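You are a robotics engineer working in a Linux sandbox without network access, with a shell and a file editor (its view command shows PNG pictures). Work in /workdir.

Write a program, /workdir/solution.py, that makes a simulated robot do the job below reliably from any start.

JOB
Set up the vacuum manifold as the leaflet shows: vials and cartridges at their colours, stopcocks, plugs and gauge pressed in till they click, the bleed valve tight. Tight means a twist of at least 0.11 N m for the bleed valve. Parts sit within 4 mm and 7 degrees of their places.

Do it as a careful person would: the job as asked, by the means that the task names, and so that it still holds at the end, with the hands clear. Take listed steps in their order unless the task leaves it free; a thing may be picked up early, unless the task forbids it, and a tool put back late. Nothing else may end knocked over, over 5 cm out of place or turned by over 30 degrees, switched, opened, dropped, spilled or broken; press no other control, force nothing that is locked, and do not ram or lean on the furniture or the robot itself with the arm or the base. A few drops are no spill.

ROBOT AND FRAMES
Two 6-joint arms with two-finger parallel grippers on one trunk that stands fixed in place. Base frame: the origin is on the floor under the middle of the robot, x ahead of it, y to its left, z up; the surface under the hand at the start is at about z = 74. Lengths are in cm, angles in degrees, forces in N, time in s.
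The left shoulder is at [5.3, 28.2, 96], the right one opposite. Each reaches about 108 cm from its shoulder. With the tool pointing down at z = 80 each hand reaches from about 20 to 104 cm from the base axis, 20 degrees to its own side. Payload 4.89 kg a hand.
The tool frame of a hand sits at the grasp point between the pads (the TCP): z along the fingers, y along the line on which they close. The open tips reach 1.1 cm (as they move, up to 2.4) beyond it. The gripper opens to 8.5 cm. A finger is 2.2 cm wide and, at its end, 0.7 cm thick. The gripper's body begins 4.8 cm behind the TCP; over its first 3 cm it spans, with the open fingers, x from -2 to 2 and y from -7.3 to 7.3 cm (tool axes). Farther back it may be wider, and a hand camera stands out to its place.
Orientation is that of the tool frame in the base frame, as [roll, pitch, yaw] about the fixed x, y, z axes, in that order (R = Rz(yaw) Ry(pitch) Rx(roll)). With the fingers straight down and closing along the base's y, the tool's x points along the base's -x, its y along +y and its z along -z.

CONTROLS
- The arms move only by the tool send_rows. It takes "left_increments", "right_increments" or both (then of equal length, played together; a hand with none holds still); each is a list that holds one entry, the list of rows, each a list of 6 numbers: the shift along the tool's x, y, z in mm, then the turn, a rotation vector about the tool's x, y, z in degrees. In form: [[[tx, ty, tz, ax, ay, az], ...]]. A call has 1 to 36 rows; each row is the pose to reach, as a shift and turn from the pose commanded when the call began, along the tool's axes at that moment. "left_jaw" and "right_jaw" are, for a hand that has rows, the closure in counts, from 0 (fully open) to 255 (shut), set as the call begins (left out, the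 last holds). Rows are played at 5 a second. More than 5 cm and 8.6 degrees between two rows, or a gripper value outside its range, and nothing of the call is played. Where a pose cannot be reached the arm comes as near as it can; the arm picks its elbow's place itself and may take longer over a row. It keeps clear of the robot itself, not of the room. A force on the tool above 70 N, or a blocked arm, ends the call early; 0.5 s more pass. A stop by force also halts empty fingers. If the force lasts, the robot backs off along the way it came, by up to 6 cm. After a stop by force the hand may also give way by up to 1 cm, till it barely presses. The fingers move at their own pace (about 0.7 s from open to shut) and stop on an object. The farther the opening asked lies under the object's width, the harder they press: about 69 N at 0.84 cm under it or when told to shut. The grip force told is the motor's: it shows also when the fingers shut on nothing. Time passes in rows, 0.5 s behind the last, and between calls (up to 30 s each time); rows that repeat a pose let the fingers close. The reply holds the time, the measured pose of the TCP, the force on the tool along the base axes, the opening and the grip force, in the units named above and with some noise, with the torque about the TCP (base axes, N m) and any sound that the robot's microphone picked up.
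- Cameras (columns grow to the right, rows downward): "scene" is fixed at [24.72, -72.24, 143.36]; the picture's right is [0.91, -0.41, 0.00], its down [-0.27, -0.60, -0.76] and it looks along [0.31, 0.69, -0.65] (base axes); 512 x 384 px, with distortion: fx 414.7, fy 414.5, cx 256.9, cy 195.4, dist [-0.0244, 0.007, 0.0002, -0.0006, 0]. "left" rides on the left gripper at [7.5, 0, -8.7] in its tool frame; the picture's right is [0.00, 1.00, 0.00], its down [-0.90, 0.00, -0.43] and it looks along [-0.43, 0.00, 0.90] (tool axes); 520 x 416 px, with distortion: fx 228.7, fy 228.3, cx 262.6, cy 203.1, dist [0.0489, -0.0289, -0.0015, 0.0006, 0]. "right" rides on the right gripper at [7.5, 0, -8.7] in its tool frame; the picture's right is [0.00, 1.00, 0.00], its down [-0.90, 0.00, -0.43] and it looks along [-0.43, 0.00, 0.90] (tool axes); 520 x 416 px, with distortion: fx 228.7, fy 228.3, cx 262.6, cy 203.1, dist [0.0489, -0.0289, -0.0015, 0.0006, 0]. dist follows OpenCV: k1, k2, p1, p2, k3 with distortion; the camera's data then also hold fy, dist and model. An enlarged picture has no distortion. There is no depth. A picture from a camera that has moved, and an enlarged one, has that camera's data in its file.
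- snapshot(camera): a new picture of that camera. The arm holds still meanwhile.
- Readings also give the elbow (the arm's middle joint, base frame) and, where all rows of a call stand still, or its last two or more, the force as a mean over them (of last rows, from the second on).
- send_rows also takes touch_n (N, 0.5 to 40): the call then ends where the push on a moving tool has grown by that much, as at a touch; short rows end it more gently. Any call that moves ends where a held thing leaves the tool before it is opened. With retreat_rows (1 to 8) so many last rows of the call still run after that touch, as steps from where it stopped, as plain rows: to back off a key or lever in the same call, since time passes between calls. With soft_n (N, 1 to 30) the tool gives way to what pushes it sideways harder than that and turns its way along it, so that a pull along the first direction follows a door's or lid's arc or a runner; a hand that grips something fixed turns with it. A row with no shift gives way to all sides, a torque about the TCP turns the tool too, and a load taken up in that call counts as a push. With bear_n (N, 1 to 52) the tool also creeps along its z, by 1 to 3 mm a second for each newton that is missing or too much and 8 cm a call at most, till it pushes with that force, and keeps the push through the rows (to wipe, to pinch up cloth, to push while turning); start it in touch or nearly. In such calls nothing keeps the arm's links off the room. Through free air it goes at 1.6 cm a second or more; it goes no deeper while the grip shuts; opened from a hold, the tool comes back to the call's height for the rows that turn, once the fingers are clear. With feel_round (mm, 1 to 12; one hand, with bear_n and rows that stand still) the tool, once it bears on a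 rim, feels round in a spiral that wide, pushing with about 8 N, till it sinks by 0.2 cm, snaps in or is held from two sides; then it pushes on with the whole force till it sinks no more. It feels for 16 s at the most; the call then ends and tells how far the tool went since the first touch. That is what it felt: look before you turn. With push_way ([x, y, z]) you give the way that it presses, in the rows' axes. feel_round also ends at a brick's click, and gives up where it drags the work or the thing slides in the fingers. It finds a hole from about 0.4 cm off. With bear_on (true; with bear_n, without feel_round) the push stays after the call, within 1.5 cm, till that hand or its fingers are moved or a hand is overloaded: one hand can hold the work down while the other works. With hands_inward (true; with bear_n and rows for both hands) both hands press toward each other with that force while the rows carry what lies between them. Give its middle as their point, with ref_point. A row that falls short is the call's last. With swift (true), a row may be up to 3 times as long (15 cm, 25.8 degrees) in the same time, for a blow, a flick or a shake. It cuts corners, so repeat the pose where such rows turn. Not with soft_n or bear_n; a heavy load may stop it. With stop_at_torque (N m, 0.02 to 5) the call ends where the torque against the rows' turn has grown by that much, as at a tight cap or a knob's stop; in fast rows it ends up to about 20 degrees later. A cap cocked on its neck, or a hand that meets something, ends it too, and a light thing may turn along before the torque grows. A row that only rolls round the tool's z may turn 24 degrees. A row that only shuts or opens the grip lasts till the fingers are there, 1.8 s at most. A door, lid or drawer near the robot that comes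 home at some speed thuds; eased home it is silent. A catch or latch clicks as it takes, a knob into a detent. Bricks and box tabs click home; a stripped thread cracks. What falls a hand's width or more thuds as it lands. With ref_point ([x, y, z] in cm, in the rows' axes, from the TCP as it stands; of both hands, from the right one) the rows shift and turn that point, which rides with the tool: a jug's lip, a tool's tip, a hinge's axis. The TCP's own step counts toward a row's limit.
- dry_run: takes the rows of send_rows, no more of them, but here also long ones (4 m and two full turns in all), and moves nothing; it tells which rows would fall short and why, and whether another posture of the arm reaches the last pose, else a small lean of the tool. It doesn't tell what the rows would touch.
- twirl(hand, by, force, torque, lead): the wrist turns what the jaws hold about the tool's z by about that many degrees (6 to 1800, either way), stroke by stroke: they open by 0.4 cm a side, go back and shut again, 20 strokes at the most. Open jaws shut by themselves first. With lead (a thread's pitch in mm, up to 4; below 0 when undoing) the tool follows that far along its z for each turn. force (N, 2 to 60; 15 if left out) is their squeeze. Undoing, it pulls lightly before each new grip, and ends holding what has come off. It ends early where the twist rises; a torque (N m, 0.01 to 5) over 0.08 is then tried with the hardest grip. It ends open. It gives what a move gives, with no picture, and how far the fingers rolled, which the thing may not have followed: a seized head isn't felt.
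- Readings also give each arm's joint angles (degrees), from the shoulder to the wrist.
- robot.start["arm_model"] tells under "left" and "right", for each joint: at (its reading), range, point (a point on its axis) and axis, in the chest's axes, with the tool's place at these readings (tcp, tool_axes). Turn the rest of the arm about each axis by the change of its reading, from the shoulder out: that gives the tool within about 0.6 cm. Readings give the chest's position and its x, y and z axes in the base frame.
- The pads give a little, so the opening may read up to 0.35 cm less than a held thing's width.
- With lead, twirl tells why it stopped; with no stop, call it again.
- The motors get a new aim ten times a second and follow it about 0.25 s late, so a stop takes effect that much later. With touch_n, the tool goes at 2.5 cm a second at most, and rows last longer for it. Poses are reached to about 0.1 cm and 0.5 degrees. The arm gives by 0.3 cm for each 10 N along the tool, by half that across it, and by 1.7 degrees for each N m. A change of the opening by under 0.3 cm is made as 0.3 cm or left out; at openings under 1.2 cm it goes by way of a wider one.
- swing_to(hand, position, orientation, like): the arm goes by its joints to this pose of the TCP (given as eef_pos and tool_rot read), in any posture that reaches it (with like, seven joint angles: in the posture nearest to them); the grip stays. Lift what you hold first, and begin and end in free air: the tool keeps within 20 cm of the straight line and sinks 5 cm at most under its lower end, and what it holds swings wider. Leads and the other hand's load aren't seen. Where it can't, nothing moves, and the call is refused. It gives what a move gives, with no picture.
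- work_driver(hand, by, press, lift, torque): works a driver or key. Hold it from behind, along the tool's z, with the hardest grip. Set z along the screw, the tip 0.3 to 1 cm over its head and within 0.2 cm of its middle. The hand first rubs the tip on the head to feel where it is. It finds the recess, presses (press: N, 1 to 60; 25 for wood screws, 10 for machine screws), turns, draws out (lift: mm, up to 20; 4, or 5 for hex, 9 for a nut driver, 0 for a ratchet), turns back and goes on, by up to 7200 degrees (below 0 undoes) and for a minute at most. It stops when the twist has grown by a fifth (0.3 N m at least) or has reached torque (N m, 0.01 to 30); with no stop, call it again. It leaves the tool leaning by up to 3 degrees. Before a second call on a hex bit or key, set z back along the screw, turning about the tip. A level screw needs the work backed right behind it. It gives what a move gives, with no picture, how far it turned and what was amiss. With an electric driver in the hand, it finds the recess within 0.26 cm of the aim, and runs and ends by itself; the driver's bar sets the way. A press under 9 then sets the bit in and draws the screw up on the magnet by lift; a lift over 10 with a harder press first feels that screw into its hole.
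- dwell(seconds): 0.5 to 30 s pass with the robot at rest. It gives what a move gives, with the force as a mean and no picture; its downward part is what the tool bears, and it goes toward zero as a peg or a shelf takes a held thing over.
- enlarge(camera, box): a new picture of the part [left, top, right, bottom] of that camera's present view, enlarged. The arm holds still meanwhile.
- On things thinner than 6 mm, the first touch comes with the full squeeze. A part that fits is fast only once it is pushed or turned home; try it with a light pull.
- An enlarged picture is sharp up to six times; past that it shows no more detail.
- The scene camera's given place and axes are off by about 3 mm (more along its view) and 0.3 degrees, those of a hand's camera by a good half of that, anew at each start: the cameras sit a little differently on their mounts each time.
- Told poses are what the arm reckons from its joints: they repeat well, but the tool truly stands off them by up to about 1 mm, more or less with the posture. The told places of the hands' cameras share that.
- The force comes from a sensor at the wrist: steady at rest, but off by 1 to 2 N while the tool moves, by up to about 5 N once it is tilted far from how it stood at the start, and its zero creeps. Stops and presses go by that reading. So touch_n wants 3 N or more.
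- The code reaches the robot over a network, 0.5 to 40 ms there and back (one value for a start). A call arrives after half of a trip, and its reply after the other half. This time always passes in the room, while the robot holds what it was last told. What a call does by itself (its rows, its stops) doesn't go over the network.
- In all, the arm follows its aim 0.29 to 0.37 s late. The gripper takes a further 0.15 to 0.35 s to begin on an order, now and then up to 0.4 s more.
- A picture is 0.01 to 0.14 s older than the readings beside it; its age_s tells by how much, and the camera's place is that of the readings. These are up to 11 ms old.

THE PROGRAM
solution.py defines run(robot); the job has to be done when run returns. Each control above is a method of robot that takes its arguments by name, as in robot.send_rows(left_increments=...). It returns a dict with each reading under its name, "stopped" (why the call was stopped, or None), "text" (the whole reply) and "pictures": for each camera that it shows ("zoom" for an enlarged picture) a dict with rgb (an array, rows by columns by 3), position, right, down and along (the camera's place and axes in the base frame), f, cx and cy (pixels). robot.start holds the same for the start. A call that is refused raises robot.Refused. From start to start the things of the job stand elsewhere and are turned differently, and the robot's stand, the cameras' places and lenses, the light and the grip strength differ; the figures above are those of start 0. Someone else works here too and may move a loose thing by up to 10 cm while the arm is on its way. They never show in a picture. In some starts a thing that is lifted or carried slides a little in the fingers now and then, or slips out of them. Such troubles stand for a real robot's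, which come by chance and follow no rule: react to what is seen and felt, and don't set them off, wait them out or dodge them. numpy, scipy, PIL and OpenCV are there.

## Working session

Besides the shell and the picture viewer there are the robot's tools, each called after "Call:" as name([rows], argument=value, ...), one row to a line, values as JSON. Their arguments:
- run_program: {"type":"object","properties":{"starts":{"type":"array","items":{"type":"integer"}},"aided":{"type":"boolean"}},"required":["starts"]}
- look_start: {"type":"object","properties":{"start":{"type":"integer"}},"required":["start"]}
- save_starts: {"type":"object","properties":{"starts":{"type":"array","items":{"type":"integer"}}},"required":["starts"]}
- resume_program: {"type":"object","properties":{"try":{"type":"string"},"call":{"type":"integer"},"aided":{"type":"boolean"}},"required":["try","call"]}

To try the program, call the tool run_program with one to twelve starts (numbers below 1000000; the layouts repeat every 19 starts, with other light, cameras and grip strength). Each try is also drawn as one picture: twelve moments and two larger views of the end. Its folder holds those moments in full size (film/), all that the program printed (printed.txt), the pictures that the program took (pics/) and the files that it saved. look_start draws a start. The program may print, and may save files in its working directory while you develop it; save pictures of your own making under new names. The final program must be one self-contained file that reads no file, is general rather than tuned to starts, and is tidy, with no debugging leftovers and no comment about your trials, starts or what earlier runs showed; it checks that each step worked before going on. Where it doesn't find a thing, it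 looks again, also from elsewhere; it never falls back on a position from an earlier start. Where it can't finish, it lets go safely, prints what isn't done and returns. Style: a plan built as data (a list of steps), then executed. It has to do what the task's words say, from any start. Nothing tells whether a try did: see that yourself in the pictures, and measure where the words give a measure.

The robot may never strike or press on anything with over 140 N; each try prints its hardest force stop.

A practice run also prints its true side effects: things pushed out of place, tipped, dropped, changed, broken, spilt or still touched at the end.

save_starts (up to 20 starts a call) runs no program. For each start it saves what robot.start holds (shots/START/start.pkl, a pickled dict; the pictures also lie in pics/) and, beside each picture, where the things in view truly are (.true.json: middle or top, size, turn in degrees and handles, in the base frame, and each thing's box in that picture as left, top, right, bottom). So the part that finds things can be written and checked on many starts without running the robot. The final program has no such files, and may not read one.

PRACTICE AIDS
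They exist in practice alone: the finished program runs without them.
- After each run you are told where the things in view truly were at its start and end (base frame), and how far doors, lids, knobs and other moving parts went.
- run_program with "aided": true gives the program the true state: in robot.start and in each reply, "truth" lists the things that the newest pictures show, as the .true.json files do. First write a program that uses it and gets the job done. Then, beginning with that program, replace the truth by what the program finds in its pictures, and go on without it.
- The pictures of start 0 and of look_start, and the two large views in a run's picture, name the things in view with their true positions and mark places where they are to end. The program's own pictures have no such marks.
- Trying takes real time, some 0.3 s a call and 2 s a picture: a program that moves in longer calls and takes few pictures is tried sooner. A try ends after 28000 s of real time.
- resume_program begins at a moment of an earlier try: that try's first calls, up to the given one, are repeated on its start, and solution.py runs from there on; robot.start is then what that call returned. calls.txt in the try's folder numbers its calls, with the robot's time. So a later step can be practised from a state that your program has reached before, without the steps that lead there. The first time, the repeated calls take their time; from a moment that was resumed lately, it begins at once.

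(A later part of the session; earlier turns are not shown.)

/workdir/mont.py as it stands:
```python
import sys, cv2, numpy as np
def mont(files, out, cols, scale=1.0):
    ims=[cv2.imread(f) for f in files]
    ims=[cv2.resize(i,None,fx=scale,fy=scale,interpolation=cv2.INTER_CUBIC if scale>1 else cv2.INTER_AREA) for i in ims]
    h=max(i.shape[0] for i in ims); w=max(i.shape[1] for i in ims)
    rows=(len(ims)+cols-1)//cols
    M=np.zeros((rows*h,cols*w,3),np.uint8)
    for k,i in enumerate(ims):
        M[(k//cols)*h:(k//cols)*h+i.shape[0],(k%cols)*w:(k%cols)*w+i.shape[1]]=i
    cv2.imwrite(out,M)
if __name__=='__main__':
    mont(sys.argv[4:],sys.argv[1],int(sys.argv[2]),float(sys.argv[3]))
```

Call:
run_program(starts=[0,1,2,3,4,5,6,7,8,9], aided=true)

```text
start 0: the program ran to its end; ended at 60 s after 54 calls; force stops 0; side effects: none; picture: runs/006_start0/film.png
truly, at the start (base frame, cm): vial carrier middle [47.1, 28.4, 78.3], turned -94.0 degrees; manifold lid middle [46.4, -0.1, 76.2], turned -86.0 degrees; red-banded vial middle [56.4, 26.8, 78.2], turned -98.0 degrees; red-banded cartridge middle [80.9, 25.8, 77.7], turned -78.0 degrees; yellow-banded vial middle [57.6, 35.6, 78.2], turned -98.0 degrees; yellow-banded cartridge middle [74.8, 15.8, 77.7], turned -132.0 degrees; green-banded vial middle [55.7, 22.5, 78.2], turned -98.0 degrees; green-banded cartridge middle [59.8, 39.3, 74.9], turned 66.0 degrees; blue-banded vial middle [57.0, 31.2, 78.2], turned -98.0 degrees; blue-banded cartridge middle [84.8, 21.1, 77.7], turned -39.0 degrees; luer stopcock middle [50.0, -17.7, 74.6], turned -66.0 degrees; luer stopcock middle [62.3, -30.3, 74.6], turned -152.0 degrees; luer stopcock middle [50.6, -34.5, 74.6], turned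 19.0 degrees; luer stopcock middle [48.3, -38.0, 74.6], turned -12.0 degrees; blanking plug middle [41.4, -17.7, 74.7], turned -129.0 degrees; blanking plug middle [51.7, -25.7, 74.7], turned 87.0 degrees
truly, at the end (base frame, cm): vial carrier middle [47.1, 28.4, 78.3], turned -94.0 degrees; manifold lid middle [46.4, -0.1, 76.2], turned -86.0 degrees; red-banded vial middle [56.4, 26.8, 78.2], turned -98.0 degrees; red-banded cartridge middle [80.9, 25.8, 77.7], turned -78.0 degrees; yellow-banded vial middle [57.6, 35.6, 78.2], turned -98.0 degrees; yellow-banded cartridge middle [74.8, 15.8, 77.7], turned -132.0 degrees; green-banded vial middle [55.7, 22.5, 78.2], turned -98.0 degrees; green-banded cartridge middle [59.8, 39.3, 74.9], turned 66.0 degrees; blue-banded vial middle [57.0, 31.2, 78.2], turned -98.0 degrees; blue-banded cartridge middle [84.8, 21.1, 77.7], turned -39.0 degrees; luer stopcock middle [50.0, -17.7, 74.6], turned -66.0 degrees; luer stopcock middle [62.3, -30.3, 74.6], turned -152.0 degrees; luer stopcock middle [50.6, -34.5, 74.6], turned 19.0 degrees; luer stopcock middle [48.3, -38.0, 74.6], turned -12.0 degrees; blanking plug middle [41.4, -17.7, 74.7], turned -129.0 degrees; blanking plug middle [51.7, -25.7, 74.7], turned 87.0 degrees

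start 1: the program ran to its end; ended at 63 s after 54 calls; force stops 0; side effects: none; picture: runs/006_start1/film.png
truly, at the start (base frame, cm): vial carrier middle [53.7, 26.1, 78.3], turned -87.0 degrees; manifold lid middle [56.8, -1.7, 76.2], turned 99.0 degrees; red-banded vial middle [64.2, 24.6, 78.2], turned -94.0 degrees; red-banded cartridge middle [87.2, 21.1, 77.7], turned -19.0 degrees; yellow-banded vial middle [64.9, 33.4, 78.2], turned -94.0 degrees; yellow-banded cartridge middle [85.6, 12.5, 77.7], turned -141.0 degrees; green-banded vial middle [63.9, 20.2, 78.2], turned -94.0 degrees; green-banded cartridge middle [91.1, 21.4, 77.7], turned -8.0 degrees; blue-banded vial middle [64.6, 29.0, 78.2], turned -94.0 degrees; blue-banded cartridge middle [76.8, 22.8, 78.5], turned -90.0 degrees; luer stopcock middle [69.1, -22.9, 74.6], turned -88.0 degrees; luer stopcock middle [63.2, -36.7, 74.6], turned -84.0 degrees; luer stopcock middle [70.1, -42.8, 75.1], turned -171.0 degrees; luer stopcock middle [78.4, -46.8, 74.6], turned -35.0 degrees; blanking plug middle [61.4, -22.6, 74.7], turned 55.0 degrees; blanking plug middle [56.2, -42.8, 74.7], turned -147.0 degrees
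truly, at the end (base frame, cm): vial carrier middle [53.7, 26.1, 78.3], turned -87.0 degrees; manifold lid middle [56.8, -1.7, 76.2], turned 99.0 degrees; red-banded vial middle [64.2, 24.6, 78.2], turned -94.0 degrees; red-banded cartridge middle [87.2, 21.1, 77.7], turned -19.0 degrees; yellow-banded vial middle [64.9, 33.4, 78.2], turned -94.0 degrees; yellow-banded cartridge middle [85.6, 12.5, 77.7], turned -141.0 degrees; green-banded vial middle [63.9, 20.2, 78.2], turned -94.0 degrees; green-banded cartridge middle [91.1, 21.4, 77.7], turned -8.0 degrees; blue-banded vial middle [64.6, 29.0, 78.2], turned -94.0 degrees; blue-banded cartridge middle [76.8, 22.8, 78.5], turned -90.0 degrees; luer stopcock middle [69.1, -22.9, 74.6], turned -88.0 degrees; luer stopcock middle [63.2, -36.7, 74.6], turned -84.0 degrees; luer stopcock middle [78.4, -46.8, 74.6], turned -35.0 degrees; blanking plug middle [61.4, -22.6, 74.7], turned 55.0 degrees; blanking plug middle [56.2, -42.8, 74.7], turned -147.0 degrees; vacuum gauge middle [86.4, -31.0, 76.2], turned -32.0 degrees

start 2: the program ran to its end; ended at 61 s after 54 calls; force stops 0; side effects: none; picture: runs/006_start2/film.png
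truly, at the start (base frame, cm): vial carrier middle [55.1, 35.8, 78.3], turned -93.0 degrees; manifold lid middle [56.7, 8.5, 76.2], turned -83.0 degrees; red-banded vial middle [64.9, 30.9, 78.2], turned -94.0 degrees; red-banded cartridge middle [74.8, 37.9, 77.7], turned 81.0 degrees; yellow-banded vial middle [65.5, 39.6, 78.2], turned -94.0 degrees; yellow-banded cartridge middle [84.6, 21.5, 78.5], turned -84.0 degrees; green-banded vial middle [64.6, 26.5, 78.2], turned -94.0 degrees; green-banded cartridge middle [74.6, 49.7, 77.7], turned 44.0 degrees; blue-banded vial middle [65.2, 35.3, 78.2], turned -94.0 degrees; blue-banded cartridge middle [74.7, 33.2, 77.7], turned 16.0 degrees; luer stopcock middle [60.9, -10.3, 74.6], turned 11.0 degrees; luer stopcock middle [64.2, -25.8, 77.2], turned -89.0 degrees; luer stopcock middle [67.3, -28.8, 75.2], turned 10.0 degrees; luer stopcock middle [64.4, -34.6, 77.2], turned -89.0 degrees; blanking plug middle [53.5, -9.8, 74.7], turned -118.0 degrees; blanking plug middle [63.9, -15.5, 74.7], turned -180.0 degrees
truly, at the end (base frame, cm): vial carrier middle [55.1, 35.8, 78.3], turned -93.0 degrees; manifold lid middle [56.7, 8.5, 76.2], turned -83.0 degrees; red-banded vial middle [64.9, 30.9, 78.2], turned -94.0 degrees; red-banded cartridge middle [74.8, 37.9, 77.7], turned 81.0 degrees; yellow-banded vial middle [65.5, 39.6, 78.2], turned -94.0 degrees; yellow-banded cartridge middle [84.6, 21.5, 78.5], turned -84.0 degrees; green-banded vial middle [64.6, 26.5, 78.2], turned -94.0 degrees; green-banded cartridge middle [74.6, 49.7, 77.7], turned 44.0 degrees; blue-banded vial middle [65.2, 35.3, 78.2], turned -94.0 degrees; blue-banded cartridge middle [74.7, 33.2, 77.7], turned 16.0 degrees; luer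 stopcock middle [60.9, -10.3, 74.6], turned 11.0 degrees; luer stopcock middle [64.2, -25.8, 77.2], turned -89.0 degrees; luer stopcock middle [67.3, -28.8, 75.2], turned 10.0 degrees; luer stopcock middle [64.4, -34.6, 77.2], turned -89.0 degrees; blanking plug middle [53.5, -9.8, 74.7], turned -118.0 degrees; blanking plug middle [63.9, -15.5, 74.7], turned -180.0 degrees

start 3: the program ran to its end; ended at 61 s after 54 calls; force stops 0; side effects: none; picture: runs/006_start3/film.png
truly, at the start (base frame, cm): vial carrier middle [44.6, 39.6, 78.3], turned -97.0 degrees; manifold lid middle [46.4, 7.2, 76.2], turned -90.0 degrees; red-banded vial middle [55.3, 33.8, 78.2], turned -92.0 degrees; red-banded cartridge middle [73.8, 40.8, 77.7], turned 91.0 degrees; yellow-banded vial middle [55.6, 42.6, 78.2], turned -92.0 degrees; yellow-banded cartridge middle [71.3, 19.6, 77.7], turned -39.0 degrees; green-banded vial middle [55.2, 29.4, 78.2], turned -92.0 degrees; green-banded cartridge middle [61.4, 53.1, 77.7], turned 155.0 degrees; blue-banded vial middle [55.4, 38.2, 78.2], turned -92.0 degrees; blue-banded cartridge middle [63.3, 24.4, 77.7], turned 51.0 degrees; luer stopcock middle [69.7, -12.3, 74.6], turned -72.0 degrees; luer stopcock middle [54.5, -21.7, 77.2], turned -80.0 degrees; luer stopcock middle [62.0, -17.3, 74.6], turned -57.0 degrees; luer stopcock middle [64.2, -28.0, 74.6], turned -38.0 degrees; blanking plug middle [43.8, -10.8, 74.7], turned 108.0 degrees; blanking plug middle [40.3, -27.2, 74.7], turned -3.0 degrees
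truly, at the end (base frame, cm): vial carrier middle [44.6, 39.6, 78.3], turned -97.0 degrees; manifold lid middle [46.4, 7.2, 76.2], turned -90.0 degrees; red-banded vial middle [55.3, 33.8, 78.2], turned -92.0 degrees; red-banded cartridge middle [73.8, 40.8, 77.7], turned 91.0 degrees; yellow-banded vial middle [55.6, 42.6, 78.2], turned -92.0 degrees; green-banded vial middle [55.2, 29.4, 78.2], turned -92.0 degrees; green-banded cartridge middle [61.4, 53.1, 77.7], turned 155.0 degrees; blue-banded vial middle [55.4, 38.2, 78.2], turned -92.0 degrees; blue-banded cartridge middle [63.3, 24.4, 77.7], turned 51.0 degrees; luer stopcock middle [69.7, -12.3, 74.6], turned -72.0 degrees; luer stopcock middle [54.5, -21.7, 77.2], turned -80.0 degrees; luer stopcock middle [62.0, -17.3, 74.6], turned -57.0 degrees; luer stopcock middle [64.2, -28.0, 74.6], turned -38.0 degrees; blanking plug middle [43.8, -10.8, 74.7], turned 108.0 degrees; blanking plug middle [40.3, -27.2, 74.7], turned -3.0 degrees; vacuum gauge middle [75.8, -28.9, 77.0], turned -91.0 degrees

start 4: the program ran to its end; ended at 61 s after 54 calls; force stops 0; side effects: none; picture: runs/006_start4/film.png
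truly, at the start (base frame, cm): vial carrier middle [48.1, 23.2, 78.3], turned -87.0 degrees; manifold lid middle [52.4, -12.9, 76.2], turned 89.0 degrees; red-banded vial middle [58.6, 17.4, 78.2], turned -85.0 degrees; red-banded cartridge middle [88.3, 21.0, 77.7], turned 111.0 degrees; yellow-banded vial middle [57.8, 26.2, 78.2], turned -85.0 degrees; yellow-banded cartridge middle [81.6, 13.2, 77.7], turned 34.0 degrees; green-banded vial middle [59.0, 13.0, 78.2], turned -85.0 degrees; green-banded cartridge middle [80.7, 28.0, 77.7], turned 107.0 degrees; blue-banded vial middle [58.2, 21.8, 78.2], turned -85.0 degrees; blue-banded cartridge middle [79.8, 18.4, 77.7], turned 137.0 degrees; luer stopcock middle [57.3, -34.1, 74.6], turned 177.0 degrees; luer stopcock middle [64.6, -46.2, 74.6], turned 179.0 degrees; luer stopcock middle [66.6, -52.5, 74.6], turned -58.0 degrees; luer stopcock middle [68.8, -57.1, 74.6], turned -93.0 degrees; blanking plug middle [48.8, -28.9, 74.7], turned 171.0 degrees; blanking plug middle [46.2, -36.8, 74.7], turned 56.0 degrees
truly, at the end (base frame, cm): vial carrier middle [48.1, 23.2, 78.3], turned -87.0 degrees; manifold lid middle [52.4, -12.9, 76.2], turned 89.0 degrees; red-banded vial middle [58.6, 17.4, 78.2], turned -85.0 degrees; red-banded cartridge middle [88.3, 21.0, 77.7], turned 111.0 degrees; yellow-banded vial middle [57.8, 26.2, 78.2], turned -85.0 degrees; yellow-banded cartridge middle [81.6, 13.2, 77.7], turned 34.0 degrees; green-banded vial middle [59.0, 13.0, 78.2], turned -85.0 degrees; green-banded cartridge middle [80.7, 28.0, 77.7], turned 107.0 degrees; blue-banded vial middle [58.2, 21.8, 78.2], turned -85.0 degrees; blue-banded cartridge middle [79.8, 18.4, 77.7], turned 137.0 degrees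; luer stopcock middle [57.3, -34.1, 74.6], turned 177.0 degrees; luer stopcock middle [64.6, -46.2, 74.6], turned 179.0 degrees; luer stopcock middle [66.6, -52.5, 74.6], turned -58.0 degrees; luer stopcock middle [68.8, -57.1, 74.6], turned -93.0 degrees; blanking plug middle [48.8, -28.9, 74.7], turned 171.0 degrees; blanking plug middle [46.2, -36.8, 74.7], turned 56.0 degrees

start 5: the program ran to its end; ended at 61 s after 54 calls; force stops 0; side effects: none; picture: runs/006_start5/film.png
truly, at the start (base frame, cm): vial carrier middle [45.7, 40.3, 78.3], turned -103.0 degrees; manifold lid middle [46.6, -6.8, 76.2], turned -101.0 degrees; red-banded vial middle [55.8, 27.8, 78.2], turned -90.0 degrees; red-banded cartridge middle [73.2, 35.6, 77.7], turned -22.0 degrees; yellow-banded vial middle [55.8, 36.6, 78.2], turned -90.0 degrees; yellow-banded cartridge middle [72.1, 14.6, 77.7], turned 14.0 degrees; green-banded vial middle [55.8, 23.4, 78.2], turned -90.0 degrees; green-banded cartridge middle [78.0, 42.9, 77.7], turned -151.0 degrees; blue-banded vial middle [55.8, 32.2, 78.2], turned -90.0 degrees; blue-banded cartridge middle [61.1, 27.5, 77.7], turned -177.0 degrees; luer stopcock middle [55.8, -17.9, 74.6], turned 59.0 degrees; luer stopcock middle [52.4, -31.9, 74.6], turned 175.0 degrees; luer stopcock middle [61.6, -34.1, 74.6], turned -9.0 degrees; luer stopcock middle [53.6, -36.3, 74.9], turned 125.0 degrees; blanking plug middle [50.5, -26.8, 74.7], turned -32.0 degrees; blanking plug middle [46.3, -34.3, 74.7], turned 160.0 degrees
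truly, at the end (base frame, cm): vial carrier middle [45.7, 40.3, 78.3], turned -103.0 degrees; manifold lid middle [46.6, -6.8, 76.2], turned -101.0 degrees; red-banded vial middle [55.8, 27.8, 78.2], turned -90.0 degrees; red-banded cartridge middle [73.2, 35.6, 77.7], turned -22.0 degrees; yellow-banded vial middle [55.8, 36.6, 78.2], turned -90.0 degrees; yellow-banded cartridge middle [72.1, 14.6, 77.7], turned 14.0 degrees; green-banded vial middle [55.8, 23.4, 78.2], turned -90.0 degrees; green-banded cartridge middle [78.0, 42.9, 77.7], turned -151.0 degrees; blue-banded vial middle [55.8, 32.2, 78.2], turned -90.0 degrees; blue-banded cartridge middle [61.1, 27.5, 77.7], turned -177.0 degrees; luer stopcock middle [55.8, -17.9, 74.6], turned 59.0 degrees; luer stopcock middle [52.4, -31.9, 74.6], turned 175.0 degrees; luer stopcock middle [61.6, -34.1, 74.6], turned -9.0 degrees; luer stopcock middle [53.6, -36.3, 74.9], turned 125.0 degrees; blanking plug middle [50.5, -26.8, 74.7], turned -32.0 degrees; blanking plug middle [46.3, -34.3, 74.7], turned 160.0 degrees

start 6: the program ran to its end; ended at 63 s after 54 calls; force stops 0; side effects: none; picture: runs/006_start6/film.png
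truly, at the start (base frame, cm): vial carrier middle [44.6, 24.4, 78.3], turned -90.0 degrees; manifold lid middle [47.2, -7.8, 76.2], turned -89.0 degrees; red-banded vial middle [54.2, 18.2, 78.2], turned -86.0 degrees; red-banded cartridge middle [81.0, 10.6, 77.7], turned 135.0 degrees; yellow-banded vial middle [53.6, 27.0, 78.2], turned -86.0 degrees; yellow-banded cartridge middle [69.2, -0.1, 77.7], turned -88.0 degrees; green-banded vial middle [54.5, 13.8, 78.2], turned -86.0 degrees; green-banded cartridge middle [73.5, 28.3, 77.7], turned -91.0 degrees; blue-banded vial middle [53.9, 22.6, 78.2], turned -86.0 degrees; blue-banded cartridge middle [74.0, 18.7, 77.7], turned -97.0 degrees; luer stopcock middle [44.3, -25.7, 74.6], turned 174.0 degrees; luer stopcock middle [53.5, -38.9, 74.6], turned -29.0 degrees; luer stopcock middle [57.1, -41.1, 77.2], turned -92.0 degrees; luer stopcock middle [56.9, -45.5, 77.2], turned -92.0 degrees; blanking plug middle [51.0, -29.1, 74.7], turned 60.0 degrees; blanking plug middle [50.0, -40.2, 74.7], turned -27.0 degrees
truly, at the end (base frame, cm): vial carrier middle [44.6, 24.4, 78.3], turned -90.0 degrees; manifold lid middle [47.2, -7.8, 76.2], turned -89.0 degrees; red-banded vial middle [54.2, 18.2, 78.2], turned -86.0 degrees; red-banded cartridge middle [81.0, 10.6, 77.7], turned 135.0 degrees; yellow-banded vial middle [53.6, 27.0, 78.2], turned -86.0 degrees; yellow-banded cartridge middle [69.2, -0.1, 77.7], turned -88.0 degrees; green-banded vial middle [54.5, 13.8, 78.2], turned -86.0 degrees; green-banded cartridge middle [73.5, 28.3, 77.7], turned -91.0 degrees; blue-banded vial middle [53.9, 22.6, 78.2], turned -86.0 degrees; blue-banded cartridge middle [74.0, 18.7, 77.7], turned -97.0 degrees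; luer stopcock middle [44.3, -25.7, 74.6], turned 174.0 degrees; luer stopcock middle [53.5, -38.9, 74.6], turned -29.0 degrees; luer stopcock middle [57.1, -41.1, 77.2], turned -92.0 degrees; luer stopcock middle [56.9, -45.5, 77.2], turned -92.0 degrees; blanking plug middle [51.0, -29.1, 74.7], turned 60.0 degrees; blanking plug middle [50.0, -40.2, 74.7], turned -27.0 degrees

start 7: the program ran to its end; ended at 60 s after 54 calls; force stops 0; side effects: none; picture: runs/006_start7/film.png
truly, at the start (base frame, cm): vial carrier middle [49.7, 25.7, 78.3], turned -90.0 degrees; manifold lid middle [52.9, -8.3, 76.2], turned -74.0 degrees; red-banded vial middle [58.8, 24.3, 78.2], turned -101.0 degrees; red-banded cartridge middle [87.6, 27.5, 77.7], turned -122.0 degrees; yellow-banded vial middle [60.5, 32.9, 78.2], turned -101.0 degrees; yellow-banded cartridge middle [78.9, 15.3, 77.7], turned -136.0 degrees; green-banded vial middle [58.0, 20.0, 78.2], turned -101.0 degrees; green-banded cartridge middle [83.7, 40.9, 77.7], turned 107.0 degrees; blue-banded vial middle [59.6, 28.6, 78.2], turned -101.0 degrees; blue-banded cartridge middle [72.7, 12.4, 77.7], turned -43.0 degrees; luer stopcock middle [65.6, -23.1, 74.6], turned -93.0 degrees; luer stopcock middle [59.2, -31.4, 75.1], turned -131.0 degrees; luer stopcock middle [54.5, -43.9, 74.6], turned -148.0 degrees; luer stopcock middle [66.8, -45.3, 74.6], turned 50.0 degrees; blanking plug middle [50.6, -24.0, 74.7], turned -60.0 degrees; blanking plug middle [56.3, -32.3, 74.7], turned -169.0 degrees
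truly, at the end (base frame, cm): vial carrier middle [49.7, 25.7, 78.3], turned -90.0 degrees; manifold lid middle [52.9, -8.3, 76.2], turned -74.0 degrees; red-banded vial middle [58.8, 24.3, 78.2], turned -101.0 degrees; red-banded cartridge middle [87.6, 27.5, 77.7], turned -122.0 degrees; yellow-banded vial middle [60.5, 32.9, 78.2], turned -101.0 degrees; yellow-banded cartridge middle [78.9, 15.3, 77.7], turned -136.0 degrees; green-banded vial middle [58.0, 20.0, 78.2], turned -101.0 degrees; green-banded cartridge middle [83.7, 40.9, 77.7], turned 107.0 degrees; blue-banded vial middle [59.6, 28.6, 78.2], turned -101.0 degrees; blue-banded cartridge middle [72.7, 12.4, 77.7], turned -43.0 degrees; luer stopcock middle [65.6, -23.1, 74.6], turned -93.0 degrees; luer stopcock middle [59.2, -31.4, 75.1], turned -131.0 degrees; luer stopcock middle [54.5, -43.9, 74.6], turned -148.0 degrees; luer stopcock middle [66.8, -45.3, 74.6], turned 50.0 degrees; blanking plug middle [50.6, -24.0, 74.7], turned -60.0 degrees; blanking plug middle [56.3, -32.3, 74.7], turned -169.0 degrees

start 8: the program ran to its end; ended at 62 s after 54 calls; force stops 0; side effects: none; picture: runs/006_start8/film.png
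truly, at the start (base frame, cm): vial carrier middle [55.1, 30.6, 78.3], turned -92.0 degrees; manifold lid middle [58.1, 3.7, 76.2], turned 78.0 degrees; red-banded vial middle [66.0, 25.9, 78.2], turned -97.0 degrees; red-banded cartridge middle [89.1, 33.9, 77.7], turned -177.0 degrees; yellow-banded vial middle [67.2, 34.6, 78.2], turned -97.0 degrees; yellow-banded cartridge middle [82.0, 12.3, 77.7], turned 82.0 degrees; green-banded vial middle [65.4, 21.6, 78.2], turned -97.0 degrees; green-banded cartridge middle [77.4, 45.1, 77.7], turned -171.0 degrees; blue-banded vial middle [66.6, 30.3, 78.2], turned -97.0 degrees; blue-banded cartridge middle [76.8, 27.8, 78.5], turned -90.0 degrees; luer stopcock middle [63.1, -18.5, 74.6], turned -137.0 degrees; luer stopcock middle [63.0, -23.1, 74.6], turned 49.0 degrees; luer stopcock middle [68.1, -34.7, 77.2], turned -97.0 degrees; luer stopcock middle [65.9, -41.8, 77.2], turned 157.0 degrees; blanking plug middle [52.6, -12.3, 74.7], turned -19.0 degrees; blanking plug middle [53.9, -18.0, 74.7], turned -91.0 degrees
truly, at the end (base frame, cm): vial carrier middle [55.1, 30.6, 78.3], turned -92.0 degrees; manifold lid middle [58.1, 3.7, 76.2], turned 78.0 degrees; red-banded vial middle [66.0, 25.9, 78.2], turned -97.0 degrees; red-banded cartridge middle [89.1, 33.9, 77.7], turned -177.0 degrees; yellow-banded vial middle [67.2, 34.6, 78.2], turned -97.0 degrees; yellow-banded cartridge middle [82.0, 12.3, 77.7], turned 82.0 degrees; green-banded vial middle [65.4, 21.6, 78.2], turned -97.0 degrees; green-banded cartridge middle [77.4, 45.1, 77.7], turned -171.0 degrees; blue-banded vial middle [66.6, 30.3, 78.2], turned -97.0 degrees; blue-banded cartridge middle [76.8, 27.8, 78.5], turned -90.0 degrees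; luer stopcock middle [63.1, -18.5, 74.6], turned -137.0 degrees; luer stopcock middle [63.0, -23.1, 74.6], turned 49.0 degrees; luer stopcock middle [68.1, -34.7, 77.2], turned -97.0 degrees; luer stopcock middle [65.9, -41.8, 77.2], turned 157.0 degrees; blanking plug middle [52.6, -12.3, 74.7], turned -19.0 degrees; blanking plug middle [53.9, -18.0, 74.7], turned -91.0 degrees

start 9: the program ran to its end; ended at 64 s after 54 calls; force stops 0; side effects: none; picture: runs/006_start9/film.png
truly, at the start (base frame, cm): vial carrier middle [39.5, 28.6, 78.3], turned -93.0 degrees; manifold lid middle [43.3, -7.8, 76.2], turned 94.0 degrees; red-banded vial middle [50.5, 24.6, 78.2], turned -77.0 degrees; red-banded cartridge middle [68.7, 16.9, 77.7], turned -104.0 degrees; yellow-banded vial middle [48.6, 33.2, 78.2], turned -77.0 degrees; yellow-banded cartridge middle [64.8, 5.2, 77.7], turned 30.0 degrees; green-banded vial middle [51.5, 20.3, 78.2], turned -77.0 degrees; green-banded cartridge middle [66.8, 42.2, 77.7], turned -84.0 degrees; blue-banded vial middle [49.5, 28.9, 78.2], turned -77.0 degrees; blue-banded cartridge middle [72.1, 12.8, 77.7], turned -108.0 degrees; luer stopcock middle [47.3, -29.3, 74.6], turned -171.0 degrees; luer stopcock middle [49.1, -33.5, 75.1], turned -133.0 degrees; luer stopcock middle [51.5, -38.2, 77.2], turned -90.0 degrees; luer stopcock middle [42.7, -45.8, 74.6], turned -179.0 degrees; blanking plug middle [34.0, -29.0, 74.7], turned -123.0 degrees; blanking plug middle [36.0, -35.3, 74.7], turned -129.0 degrees
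truly, at the end (base frame, cm): vial carrier middle [39.5, 28.6, 78.3], turned -93.0 degrees; manifold lid middle [43.3, -7.8, 76.2], turned 94.0 degrees; red-banded vial middle [50.5, 24.6, 78.2], turned -77.0 degrees; red-banded cartridge middle [68.7, 16.9, 77.7], turned -104.0 degrees; yellow-banded vial middle [48.6, 33.2, 78.2], turned -77.0 degrees; yellow-banded cartridge middle [64.8, 5.2, 77.7], turned 30.0 degrees; green-banded vial middle [51.5, 20.3, 78.2], turned -77.0 degrees; green-banded cartridge middle [66.8, 42.2, 77.7], turned -84.0 degrees; blue-banded vial middle [49.5, 28.9, 78.2], turned -77.0 degrees; blue-banded cartridge middle [72.1, 12.8, 77.7], turned -108.0 degrees; luer stopcock middle [47.3, -29.3, 74.6], turned -171.0 degrees; luer stopcock middle [49.1, -33.5, 75.1], turned -133.0 degrees; luer stopcock middle [51.5, -38.2, 77.2], turned -90.0 degrees; luer stopcock middle [42.7, -45.8, 74.6], turned -179.0 degrees; blanking plug middle [34.0, -29.0, 74.7], turned -123.0 degrees; blanking plug middle [36.0, -35.3, 74.7], turned -129.0 degrees
```

Call:
run_program(starts=[10,11,12,13,14,15,16,17,18], aided=true)

```text
start 10: the program ran to its end; ended at 63 s after 54 calls; force stops 0; side effects: none; picture: runs/007_start10/film.png
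truly, at the start (base frame, cm): vial carrier middle [40.6, 29.8, 78.3], turned -91.0 degrees; manifold lid middle [42.1, -5.9, 76.2], turned 80.0 degrees; red-banded vial middle [50.7, 25.8, 78.2], turned -94.0 degrees; red-banded cartridge middle [61.9, 28.3, 78.5], turned -90.0 degrees; yellow-banded vial middle [51.3, 34.6, 78.2], turned -94.0 degrees; yellow-banded cartridge middle [67.4, 3.8, 77.7], turned -145.0 degrees; green-banded vial middle [50.4, 21.5, 78.2], turned -94.0 degrees; green-banded cartridge middle [68.8, 20.5, 77.7], turned -32.0 degrees; blue-banded vial middle [51.0, 30.2, 78.2], turned -94.0 degrees; blue-banded cartridge middle [65.5, 12.8, 77.7], turned 31.0 degrees; luer stopcock middle [53.9, -23.9, 74.6], turned -114.0 degrees; luer stopcock middle [54.9, -36.3, 74.8], turned -32.0 degrees; luer stopcock middle [51.5, -38.2, 77.2], turned -90.0 degrees; luer stopcock middle [58.8, -46.3, 74.6], turned -153.0 degrees; blanking plug middle [42.4, -40.6, 74.7], turned 112.0 degrees; blanking plug middle [35.3, -39.6, 74.7], turned 96.0 degrees
truly, at the end (base frame, cm): vial carrier middle [40.6, 29.8, 78.3], turned -91.0 degrees; manifold lid middle [42.1, -5.9, 76.2], turned 80.0 degrees; red-banded vial middle [50.7, 25.8, 78.2], turned -94.0 degrees; red-banded cartridge middle [61.9, 28.3, 78.5], turned -90.0 degrees; yellow-banded vial middle [51.3, 34.6, 78.2], turned -94.0 degrees; yellow-banded cartridge middle [67.4, 3.8, 77.7], turned -145.0 degrees; green-banded vial middle [50.4, 21.5, 78.2], turned -94.0 degrees; green-banded cartridge middle [68.8, 20.5, 77.7], turned -32.0 degrees; blue-banded vial middle [51.0, 30.2, 78.2], turned -94.0 degrees; blue-banded cartridge middle [65.5, 12.8, 77.7], turned 31.0 degrees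; luer stopcock middle [53.9, -23.9, 74.6], turned -114.0 degrees; luer stopcock middle [54.9, -36.3, 74.8], turned -32.0 degrees; luer stopcock middle [51.5, -38.2, 77.2], turned -90.0 degrees; luer stopcock middle [58.8, -46.3, 74.6], turned -153.0 degrees; blanking plug middle [42.4, -40.6, 74.7], turned 112.0 degrees; blanking plug middle [35.3, -39.6, 74.7], turned 96.0 degrees

start 11: the program ran to its end; ended at 62 s after 54 calls; force stops 0; side effects: none; picture: runs/007_start11/film.png
truly, at the start (base frame, cm): vial carrier middle [48.3, 25.9, 78.3], turned 91.0 degrees; manifold lid middle [52.8, -1.7, 76.2], turned -88.0 degrees; red-banded vial middle [57.7, 27.0, 78.2], turned -104.0 degrees; red-banded cartridge middle [70.0, 31.3, 78.5], turned -95.0 degrees; yellow-banded vial middle [59.8, 35.5, 78.2], turned -104.0 degrees; yellow-banded cartridge middle [77.2, 0.8, 77.7], turned 93.0 degrees; green-banded vial middle [56.6, 22.7, 78.2], turned -104.0 degrees; green-banded cartridge middle [77.0, 35.7, 77.7], turned 41.0 degrees; blue-banded vial middle [58.8, 31.2, 78.2], turned -104.0 degrees; blue-banded cartridge middle [70.6, 15.0, 77.7], turned -27.0 degrees; luer stopcock middle [61.5, -29.4, 77.2], turned -90.0 degrees; luer stopcock middle [61.5, -33.8, 77.2], turned -90.0 degrees; luer stopcock middle [53.9, -41.7, 74.6], turned 174.0 degrees; luer stopcock middle [71.8, -53.9, 74.6], turned -18.0 degrees; blanking plug middle [52.6, -20.6, 74.7], turned 36.0 degrees; blanking plug middle [46.9, -39.7, 74.7], turned -179.0 degrees
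truly, at the end (base frame, cm): vial carrier middle [48.3, 25.9, 78.3], turned 91.0 degrees; manifold lid middle [52.8, -1.7, 76.2], turned -88.0 degrees; red-banded vial middle [57.7, 27.0, 78.2], turned -104.0 degrees; red-banded cartridge middle [70.0, 31.3, 78.5], turned -95.0 degrees; yellow-banded vial middle [59.8, 35.5, 78.2], turned -104.0 degrees; yellow-banded cartridge middle [77.2, 0.8, 77.7], turned 93.0 degrees; green-banded vial middle [56.6, 22.7, 78.2], turned -104.0 degrees; green-banded cartridge middle [77.0, 35.7, 77.7], turned 41.0 degrees; blue-banded vial middle [58.8, 31.2, 78.2], turned -104.0 degrees; blue-banded cartridge middle [70.6, 15.0, 77.7], turned -27.0 degrees; luer stopcock middle [61.5, -29.4, 77.2], turned -90.0 degrees; luer stopcock middle [61.5, -33.8, 77.2], turned -90.0 degrees; luer stopcock middle [53.9, -41.7, 74.6], turned 174.0 degrees; luer stopcock middle [71.8, -53.9, 74.6], turned -18.0 degrees; blanking plug middle [52.6, -20.6, 74.7], turned 36.0 degrees; blanking plug middle [46.9, -39.7, 74.7], turned -179.0 degrees

start 12: the program ran to its end; ended at 65 s after 54 calls; force stops 0; side effects: none; picture: runs/007_start12/film.png
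truly, at the start (base frame, cm): vial carrier middle [56.5, 40.3, 78.3], turned 87.0 degrees; manifold lid middle [55.8, -10.0, 76.2], turned -89.0 degrees; red-banded vial middle [67.0, 26.0, 78.2], turned -82.0 degrees; red-banded cartridge middle [90.5, 27.4, 77.7], turned -102.0 degrees; yellow-banded vial middle [65.8, 34.7, 78.2], turned -82.0 degrees; yellow-banded cartridge middle [69.3, 17.1, 74.9], turned -80.0 degrees; green-banded vial middle [67.7, 21.7, 78.2], turned -82.0 degrees; green-banded cartridge middle [86.2, 39.8, 77.7], turned 67.0 degrees; blue-banded vial middle [66.4, 30.4, 78.2], turned -82.0 degrees; blue-banded cartridge middle [86.7, 11.2, 77.7], turned -136.0 degrees; luer stopcock middle [68.0, -22.6, 74.9], turned -104.0 degrees; luer stopcock middle [61.5, -31.5, 74.6], turned 35.0 degrees; luer stopcock middle [62.1, -41.8, 74.6], turned -135.0 degrees; luer stopcock middle [71.1, -49.8, 74.6], turned 46.0 degrees; blanking plug middle [57.9, -25.7, 74.7], turned 153.0 degrees; blanking plug middle [54.6, -36.7, 76.4], turned -91.0 degrees
truly, at the end (base frame, cm): vial carrier middle [56.5, 40.3, 78.3], turned 87.0 degrees; manifold lid middle [55.8, -10.0, 76.2], turned -89.0 degrees; red-banded vial middle [67.0, 26.0, 78.2], turned -82.0 degrees; red-banded cartridge middle [90.5, 27.4, 77.7], turned -102.0 degrees; yellow-banded vial middle [65.8, 34.7, 78.2], turned -82.0 degrees; yellow-banded cartridge middle [69.3, 17.1, 74.9], turned -80.0 degrees; green-banded vial middle [67.7, 21.7, 78.2], turned -82.0 degrees; green-banded cartridge middle [86.2, 39.8, 77.7], turned 67.0 degrees; blue-banded vial middle [66.4, 30.4, 78.2], turned -82.0 degrees; blue-banded cartridge middle [86.7, 11.2, 77.7], turned -136.0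 degrees; luer stopcock middle [68.0, -22.6, 74.9], turned -104.0 degrees; luer stopcock middle [61.5, -31.5, 74.6], turned 35.0 degrees; luer stopcock middle [62.1, -41.8, 74.6], turned -135.0 degrees; luer stopcock middle [71.1, -49.8, 74.6], turned 46.0 degrees; blanking plug middle [57.9, -25.7, 74.7], turned 153.0 degrees; blanking plug middle [54.6, -36.7, 76.4], turned -91.0 degrees

start 13: the program ran to its end; ended at 62 s after 54 calls; force stops 0; side effects: none; picture: runs/007_start13/film.png
truly, at the start (base frame, cm): vial carrier middle [45.6, 36.8, 78.3], turned -90.0 degrees; manifold lid middle [47.9, 7.8, 76.2], turned 84.0 degrees; red-banded vial middle [57.0, 37.7, 78.2], turned -85.0 degrees; red-banded cartridge middle [79.2, 37.1, 77.7], turned 109.0 degrees; yellow-banded vial middle [56.2, 46.5, 78.2], turned -85.0 degrees; yellow-banded cartridge middle [74.9, 10.8, 77.7], turned 162.0 degrees; green-banded vial middle [57.4, 33.3, 78.2], turned -85.0 degrees; green-banded cartridge middle [84.6, 36.9, 77.7], turned 176.0 degrees; blue-banded vial middle [56.6, 42.1, 78.2], turned -85.0 degrees; blue-banded cartridge middle [65.9, 35.2, 78.5], turned -90.0 degrees; luer stopcock middle [63.2, -17.6, 74.6], turned -87.0 degrees; luer stopcock middle [54.1, -23.0, 75.1], turned -138.0 degrees; luer stopcock middle [56.5, -28.2, 77.2], turned -90.0 degrees; luer stopcock middle [46.1, -34.9, 74.6], turned -91.0 degrees; blanking plug middle [50.4, -10.0, 74.7], turned -87.0 degrees; blanking plug middle [44.7, -30.4, 74.7], turned -144.0 degrees
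truly, at the end (base frame, cm): vial carrier middle [45.6, 36.8, 78.3], turned -90.0 degrees; manifold lid middle [47.9, 7.8, 76.2], turned 84.0 degrees; red-banded vial middle [57.0, 37.7, 78.2], turned -85.0 degrees; red-banded cartridge middle [79.2, 37.1, 77.7], turned 109.0 degrees; yellow-banded vial middle [56.2, 46.5, 78.2], turned -85.0 degrees; yellow-banded cartridge middle [74.9, 10.8, 77.7], turned 162.0 degrees; green-banded vial middle [57.4, 33.3, 78.2], turned -85.0 degrees; green-banded cartridge middle [84.6, 36.9, 77.7], turned 176.0 degrees; blue-banded vial middle [56.6, 42.1, 78.2], turned -85.0 degrees; blue-banded cartridge middle [65.9, 35.2, 78.5], turned -90.0 degrees; luer stopcock middle [63.2, -17.6, 74.6], turned -87.0 degrees; luer stopcock middle [54.1, -23.0, 75.1], turned -138.0 degrees; luer stopcock middle [56.5, -28.2, 77.2], turned -90.0 degrees; luer stopcock middle [46.1, -34.9, 74.6], turned -91.0 degrees; blanking plug middle [50.4, -10.0, 74.7], turned -87.0 degrees; blanking plug middle [44.7, -30.4, 74.7], turned -144.0 degrees

start 14: the program ran to its end; ended at 63 s after 54 calls; force stops 0; side effects: none; picture: runs/007_start14/film.png
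truly, at the start (base frame, cm): vial carrier middle [39.0, 36.1, 78.3], turned -89.0 degrees; manifold lid middle [41.8, 7.4, 76.2], turned 69.0 degrees; red-banded vial middle [48.8, 34.2, 78.2], turned -93.0 degrees; red-banded cartridge middle [65.8, 37.0, 74.9], turned 101.0 degrees; yellow-banded vial middle [49.4, 43.0, 78.2], turned -93.0 degrees; yellow-banded cartridge middle [67.2, 28.6, 74.9], turned 99.0 degrees; green-banded vial middle [48.6, 29.8, 78.2], turned -93.0 degrees; green-banded cartridge middle [56.1, 50.1, 77.7], turned 31.0 degrees; blue-banded vial middle [49.1, 38.6, 78.2], turned -93.0 degrees; blue-banded cartridge middle [70.8, 33.2, 77.7], turned 103.0 degrees; luer stopcock middle [58.4, -16.3, 74.6], turned -8.0 degrees; luer stopcock middle [56.1, -24.6, 74.6], turned -2.0 degrees; luer stopcock middle [46.6, -28.7, 74.6], turned 102.0 degrees; luer stopcock middle [35.9, -36.9, 74.6], turned 56.0 degrees; blanking plug middle [42.9, -13.9, 74.7], turned 64.0 degrees; blanking plug middle [38.6, -25.0, 76.4], turned -88.0 degrees
truly, at the end (base frame, cm): vial carrier middle [39.0, 36.1, 78.3], turned -89.0 degrees; manifold lid middle [41.8, 7.4, 76.2], turned 69.0 degrees; red-banded vial middle [48.8, 34.2, 78.2], turned -93.0 degrees; red-banded cartridge middle [65.8, 37.0, 74.9], turned 101.0 degrees; yellow-banded vial middle [49.4, 43.0, 78.2], turned -93.0 degrees; yellow-banded cartridge middle [67.2, 28.6, 74.9], turned 99.0 degrees; green-banded vial middle [48.6, 29.8, 78.2], turned -93.0 degrees; green-banded cartridge middle [56.1, 50.1, 77.7], turned 31.0 degrees; blue-banded vial middle [49.1, 38.6, 78.2], turned -93.0 degrees; blue-banded cartridge middle [70.8, 33.2, 77.7], turned 103.0 degrees; luer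 stopcock middle [58.4, -16.3, 74.6], turned -8.0 degrees; luer stopcock middle [56.1, -24.6, 74.6], turned -2.0 degrees; luer stopcock middle [46.6, -28.7, 74.6], turned 102.0 degrees; luer stopcock middle [35.9, -36.9, 74.6], turned 56.0 degrees; blanking plug middle [42.9, -13.9, 74.7], turned 64.0 degrees; blanking plug middle [38.6, -25.0, 76.4], turned -88.0 degrees

start 15: the program ran to its end; ended at 61 s after 54 calls; force stops 0; side effects: none; picture: runs/007_start15/film.png
truly, at the start (base frame, cm): vial carrier middle [39.6, 18.7, 78.3], turned -84.0 degrees; manifold lid middle [40.8, -8.9, 76.2], turned -83.0 degrees; red-banded vial middle [49.1, 17.6, 78.2], turned -97.0 degrees; red-banded cartridge middle [69.8, 19.9, 77.7], turned -48.0 degrees; yellow-banded vial middle [50.3, 26.3, 78.2], turned -97.0 degrees; yellow-banded cartridge middle [63.8, 3.6, 77.7], turned -102.0 degrees; green-banded vial middle [48.6, 13.2, 78.2], turned -97.0 degrees; green-banded cartridge middle [65.4, 28.5, 77.7], turned -98.0 degrees; blue-banded vial middle [49.7, 22.0, 78.2], turned -97.0 degrees; blue-banded cartridge middle [59.2, 19.4, 78.5], turned -87.0 degrees; luer stopcock middle [54.1, -29.2, 74.6], turned 45.0 degrees; luer stopcock middle [51.5, -38.8, 77.2], turned -90.0 degrees; luer stopcock middle [56.1, -43.3, 74.6], turned 146.0 degrees; luer stopcock middle [42.0, -56.0, 74.6], turned -86.0 degrees; blanking plug middle [44.3, -27.7, 74.7], turned 176.0 degrees; blanking plug middle [37.3, -28.4, 74.7], turned 29.0 degrees
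truly, at the end (base frame, cm): vial carrier middle [39.6, 18.7, 78.3], turned -84.0 degrees; manifold lid middle [40.8, -8.9, 76.2], turned -83.0 degrees; red-banded vial middle [49.1, 17.6, 78.2], turned -97.0 degrees; red-banded cartridge middle [69.8, 19.9, 77.7], turned -48.0 degrees; yellow-banded vial middle [50.3, 26.3, 78.2], turned -97.0 degrees; yellow-banded cartridge middle [63.8, 3.6, 77.7], turned -102.0 degrees; green-banded vial middle [48.6, 13.2, 78.2], turned -97.0 degrees; green-banded cartridge middle [65.4, 28.5, 77.7], turned -98.0 degrees; blue-banded vial middle [49.7, 22.0, 78.2], turned -97.0 degrees; blue-banded cartridge middle [59.2, 19.4, 78.5], turned -87.0 degrees; luer stopcock middle [54.1, -29.2, 74.6], turned 45.0 degrees; luer stopcock middle [51.5, -38.8, 77.2], turned -90.0 degrees; luer stopcock middle [56.1, -43.3, 74.6], turned 146.0 degrees; luer stopcock middle [42.0, -56.0, 74.6], turned -86.0 degrees; blanking plug middle [44.3, -27.7, 74.7], turned 176.0 degrees; blanking plug middle [37.3, -28.4, 74.7], turned 29.0 degrees

start 16: the program ran to its end; ended at 61 s after 54 calls; force stops 0; side effects: none; picture: runs/007_start16/film.png
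truly, at the start (base frame, cm): vial carrier middle [38.5, 28.8, 78.3], turned -95.0 degrees; manifold lid middle [42.7, -1.7, 76.3], turned -67.0 degrees; red-banded vial middle [48.6, 21.6, 78.2], turned -90.0 degrees; red-banded cartridge middle [56.2, 26.0, 77.7], turned 33.0 degrees; yellow-banded vial middle [48.6, 30.4, 78.2], turned -90.0 degrees; yellow-banded cartridge middle [63.7, 12.4, 77.7], turned 77.0 degrees; green-banded vial middle [48.6, 17.2, 78.2], turned -90.0 degrees; green-banded cartridge middle [63.1, 45.6, 77.7], turned -30.0 degrees; blue-banded vial middle [48.6, 26.0, 78.2], turned -90.0 degrees; blue-banded cartridge middle [75.2, 16.3, 77.7], turned 128.0 degrees; luer stopcock middle [49.1, -18.2, 74.6], turned 180.0 degrees; luer stopcock middle [46.2, -24.4, 74.6], turned 104.0 degrees; luer stopcock middle [55.4, -37.8, 74.6], turned 132.0 degrees; luer stopcock middle [42.7, -41.8, 74.6], turned 53.0 degrees; blanking plug middle [38.6, -21.6, 74.7], turned 91.0 degrees; blanking plug middle [35.5, -36.1, 74.7], turned -79.0 degrees
truly, at the end (base frame, cm): vial carrier middle [38.5, 28.8, 78.3], turned -95.0 degrees; manifold lid middle [42.7, -1.7, 76.3], turned -67.0 degrees; red-banded vial middle [48.6, 21.6, 78.2], turned -90.0 degrees; red-banded cartridge middle [56.2, 26.0, 77.7], turned 33.0 degrees; yellow-banded vial middle [48.6, 30.4, 78.2], turned -90.0 degrees; yellow-banded cartridge middle [63.7, 12.4, 77.7], turned 77.0 degrees; green-banded vial middle [48.6, 17.2, 78.2], turned -90.0 degrees; green-banded cartridge middle [63.1, 45.6, 77.7], turned -30.0 degrees; blue-banded vial middle [48.6, 26.0, 78.2], turned -90.0 degrees; blue-banded cartridge middle [75.2, 16.3, 77.7], turned 128.0 degrees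; luer stopcock middle [49.1, -18.2, 74.6], turned 180.0 degrees; luer stopcock middle [46.2, -24.4, 74.6], turned 104.0 degrees; luer stopcock middle [55.4, -37.8, 74.6], turned 132.0 degrees; luer stopcock middle [42.7, -41.8, 74.6], turned 53.0 degrees; blanking plug middle [38.6, -21.6, 74.7], turned 91.0 degrees; blanking plug middle [35.5, -36.1, 74.7], turned -79.0 degrees

start 17: the program ran to its end; ended at 64 s after 54 calls; force stops 0; side effects: none; picture: runs/007_start17/film.png
truly, at the start (base frame, cm): vial carrier middle [48.3, 41.6, 78.3], turned 94.0 degrees; manifold lid middle [52.7, 6.1, 76.2], turned 98.0 degrees; red-banded vial middle [59.6, 32.6, 78.2], turned -89.0 degrees; red-banded cartridge middle [78.6, 28.3, 77.7], turned -170.0 degrees; yellow-banded vial middle [59.5, 41.4, 78.2], turned -89.0 degrees; yellow-banded cartridge middle [66.6, 25.7, 77.7], turned -144.0 degrees; green-banded vial middle [59.7, 28.2, 78.2], turned -89.0 degrees; green-banded cartridge middle [68.5, 55.0, 77.7], turned 113.0 degrees; blue-banded vial middle [59.5, 37.0, 78.2], turned -89.0 degrees; blue-banded cartridge middle [66.9, 36.7, 77.7], turned 169.0 degrees; luer stopcock middle [56.5, -19.8, 74.6], turned -78.0 degrees; luer stopcock middle [57.6, -24.8, 74.6], turned -174.0 degrees; luer stopcock middle [64.1, -27.4, 77.2], turned -96.0 degrees; luer stopcock middle [54.4, -37.3, 74.6], turned 24.0 degrees; blanking plug middle [53.4, -10.9, 74.7], turned 160.0 degrees; blanking plug middle [49.9, -24.5, 76.4], turned -92.0 degrees
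truly, at the end (base frame, cm): vial carrier middle [48.3, 41.6, 78.3], turned 94.0 degrees; manifold lid middle [52.7, 6.1, 76.2], turned 98.0 degrees; red-banded vial middle [59.6, 32.6, 78.2], turned -89.0 degrees; red-banded cartridge middle [78.6, 28.3, 77.7], turned -170.0 degrees; yellow-banded vial middle [59.5, 41.4, 78.2], turned -89.0 degrees; yellow-banded cartridge middle [66.6, 25.7, 77.7], turned -144.0 degrees; green-banded vial middle [59.7, 28.2, 78.2], turned -89.0 degrees; green-banded cartridge middle [68.5, 55.0, 77.7], turned 113.0 degrees; blue-banded vial middle [59.5, 37.0, 78.2], turned -89.0 degrees; blue-banded cartridge middle [66.9, 36.7, 77.7], turned 169.0 degrees; luer stopcock middle [56.5, -19.8, 74.6], turned -78.0 degrees; luer stopcock middle [57.6, -24.8, 74.6], turned -174.0 degrees; luer stopcock middle [64.1, -27.4, 77.2], turned -96.0 degrees; luer stopcock middle [54.4, -37.3, 74.6], turned 24.0 degrees; blanking plug middle [53.4, -10.9, 74.7], turned 160.0 degrees; blanking plug middle [49.9, -24.5, 76.4], turned -92.0 degrees

start 18: the program ran to its end; ended at 63 s after 54 calls; force stops 0; side effects: none; picture: runs/007_start18/film.png
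truly, at the start (base frame, cm): vial carrier middle [43.8, 20.3, 78.3], turned -89.0 degrees; manifold lid middle [46.2, -10.5, 76.2], turned -102.0 degrees; red-banded vial middle [55.6, 20.6, 78.2], turned -95.0 degrees; red-banded cartridge middle [74.0, 27.3, 77.7], turned 119.0 degrees; yellow-banded vial middle [56.4, 29.3, 78.2], turned -95.0 degrees; yellow-banded cartridge middle [71.4, 3.2, 77.7], turned -139.0 degrees; green-banded vial middle [55.3, 16.2, 78.2], turned -95.0 degrees; green-banded cartridge middle [68.6, 32.9, 74.9], turned 88.0 degrees; blue-banded vial middle [56.0, 24.9, 78.2], turned -95.0 degrees; blue-banded cartridge middle [65.0, 9.9, 75.6], turned 7.0 degrees; luer stopcock middle [60.3, -35.2, 74.6], turned 121.0 degrees; luer stopcock middle [41.9, -44.9, 74.6], turned -152.0 degrees; luer stopcock middle [49.8, -47.8, 74.6], turned 95.0 degrees; luer stopcock middle [58.8, -58.5, 74.6], turned 166.0 degrees; blanking plug middle [41.1, -32.8, 74.7], turned -90.0 degrees; blanking plug middle [52.8, -34.9, 74.7], turned -5.0 degrees
truly, at the end (base frame, cm): vial carrier middle [43.8, 20.3, 78.3], turned -89.0 degrees; manifold lid middle [46.2, -10.5, 76.2], turned -102.0 degrees; red-banded vial middle [55.6, 20.6, 78.2], turned -95.0 degrees; red-banded cartridge middle [74.0, 27.3, 77.7], turned 119.0 degrees; yellow-banded vial middle [56.4, 29.3, 78.2], turned -95.0 degrees; yellow-banded cartridge middle [71.4, 3.2, 77.7], turned -139.0 degrees; green-banded vial middle [55.3, 16.2, 78.2], turned -95.0 degrees; green-banded cartridge middle [68.6, 32.9, 74.9], turned 88.0 degrees; blue-banded vial middle [56.0, 24.9, 78.2], turned -95.0 degrees; blue-banded cartridge middle [65.0, 9.9, 75.6], turned 7.0 degrees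; luer stopcock middle [60.3, -35.2, 74.6], turned 121.0 degrees; luer stopcock middle [41.9, -44.9, 74.6], turned -152.0 degrees; luer stopcock middle [49.8, -47.8, 74.6], turned 95.0 degrees; luer stopcock middle [58.8, -58.5, 74.6], turned 166.0 degrees; blanking plug middle [41.1, -32.8, 74.7], turned -90.0 degrees; blanking plug middle [52.8, -34.9, 74.7], turned -5.0 degrees
```

```bash
cd /workdir; mkdir -p sv; for s in $(seq 0 18); do d=$(ls -d runs/00[67]_start$s); ln -sfn ../$d/pics sv/$s; done; ls sv/9/*zoom.png | xargs -n1 basename | tr '\n' ' '
f=(sv/9/*zoom.png); python3 mont.py v/a.png 3 1 ${f[0]} ${f[@]:3:8}
```

```text
002_zoom.png 003_zoom.png 004_zoom.png 006_zoom.png 009_zoom.png 011_zoom.png 013_zoom.png 016_zoom.png 018_zoom.png 020_zoom.png 023_zoom.png 025_zoom.png 027_zoom.png 030_zoom.png 034_zoom.png 035_zoom.png 036_zoom.png 038_zoom.png 040_zoom.png 043_zoom.png 045_zoom.png 047_zoom.png 050_zoom.png 052_zoom.png 054_zoom.png 057_zoom.png 059_zoom.png 062_zoom.png 
```

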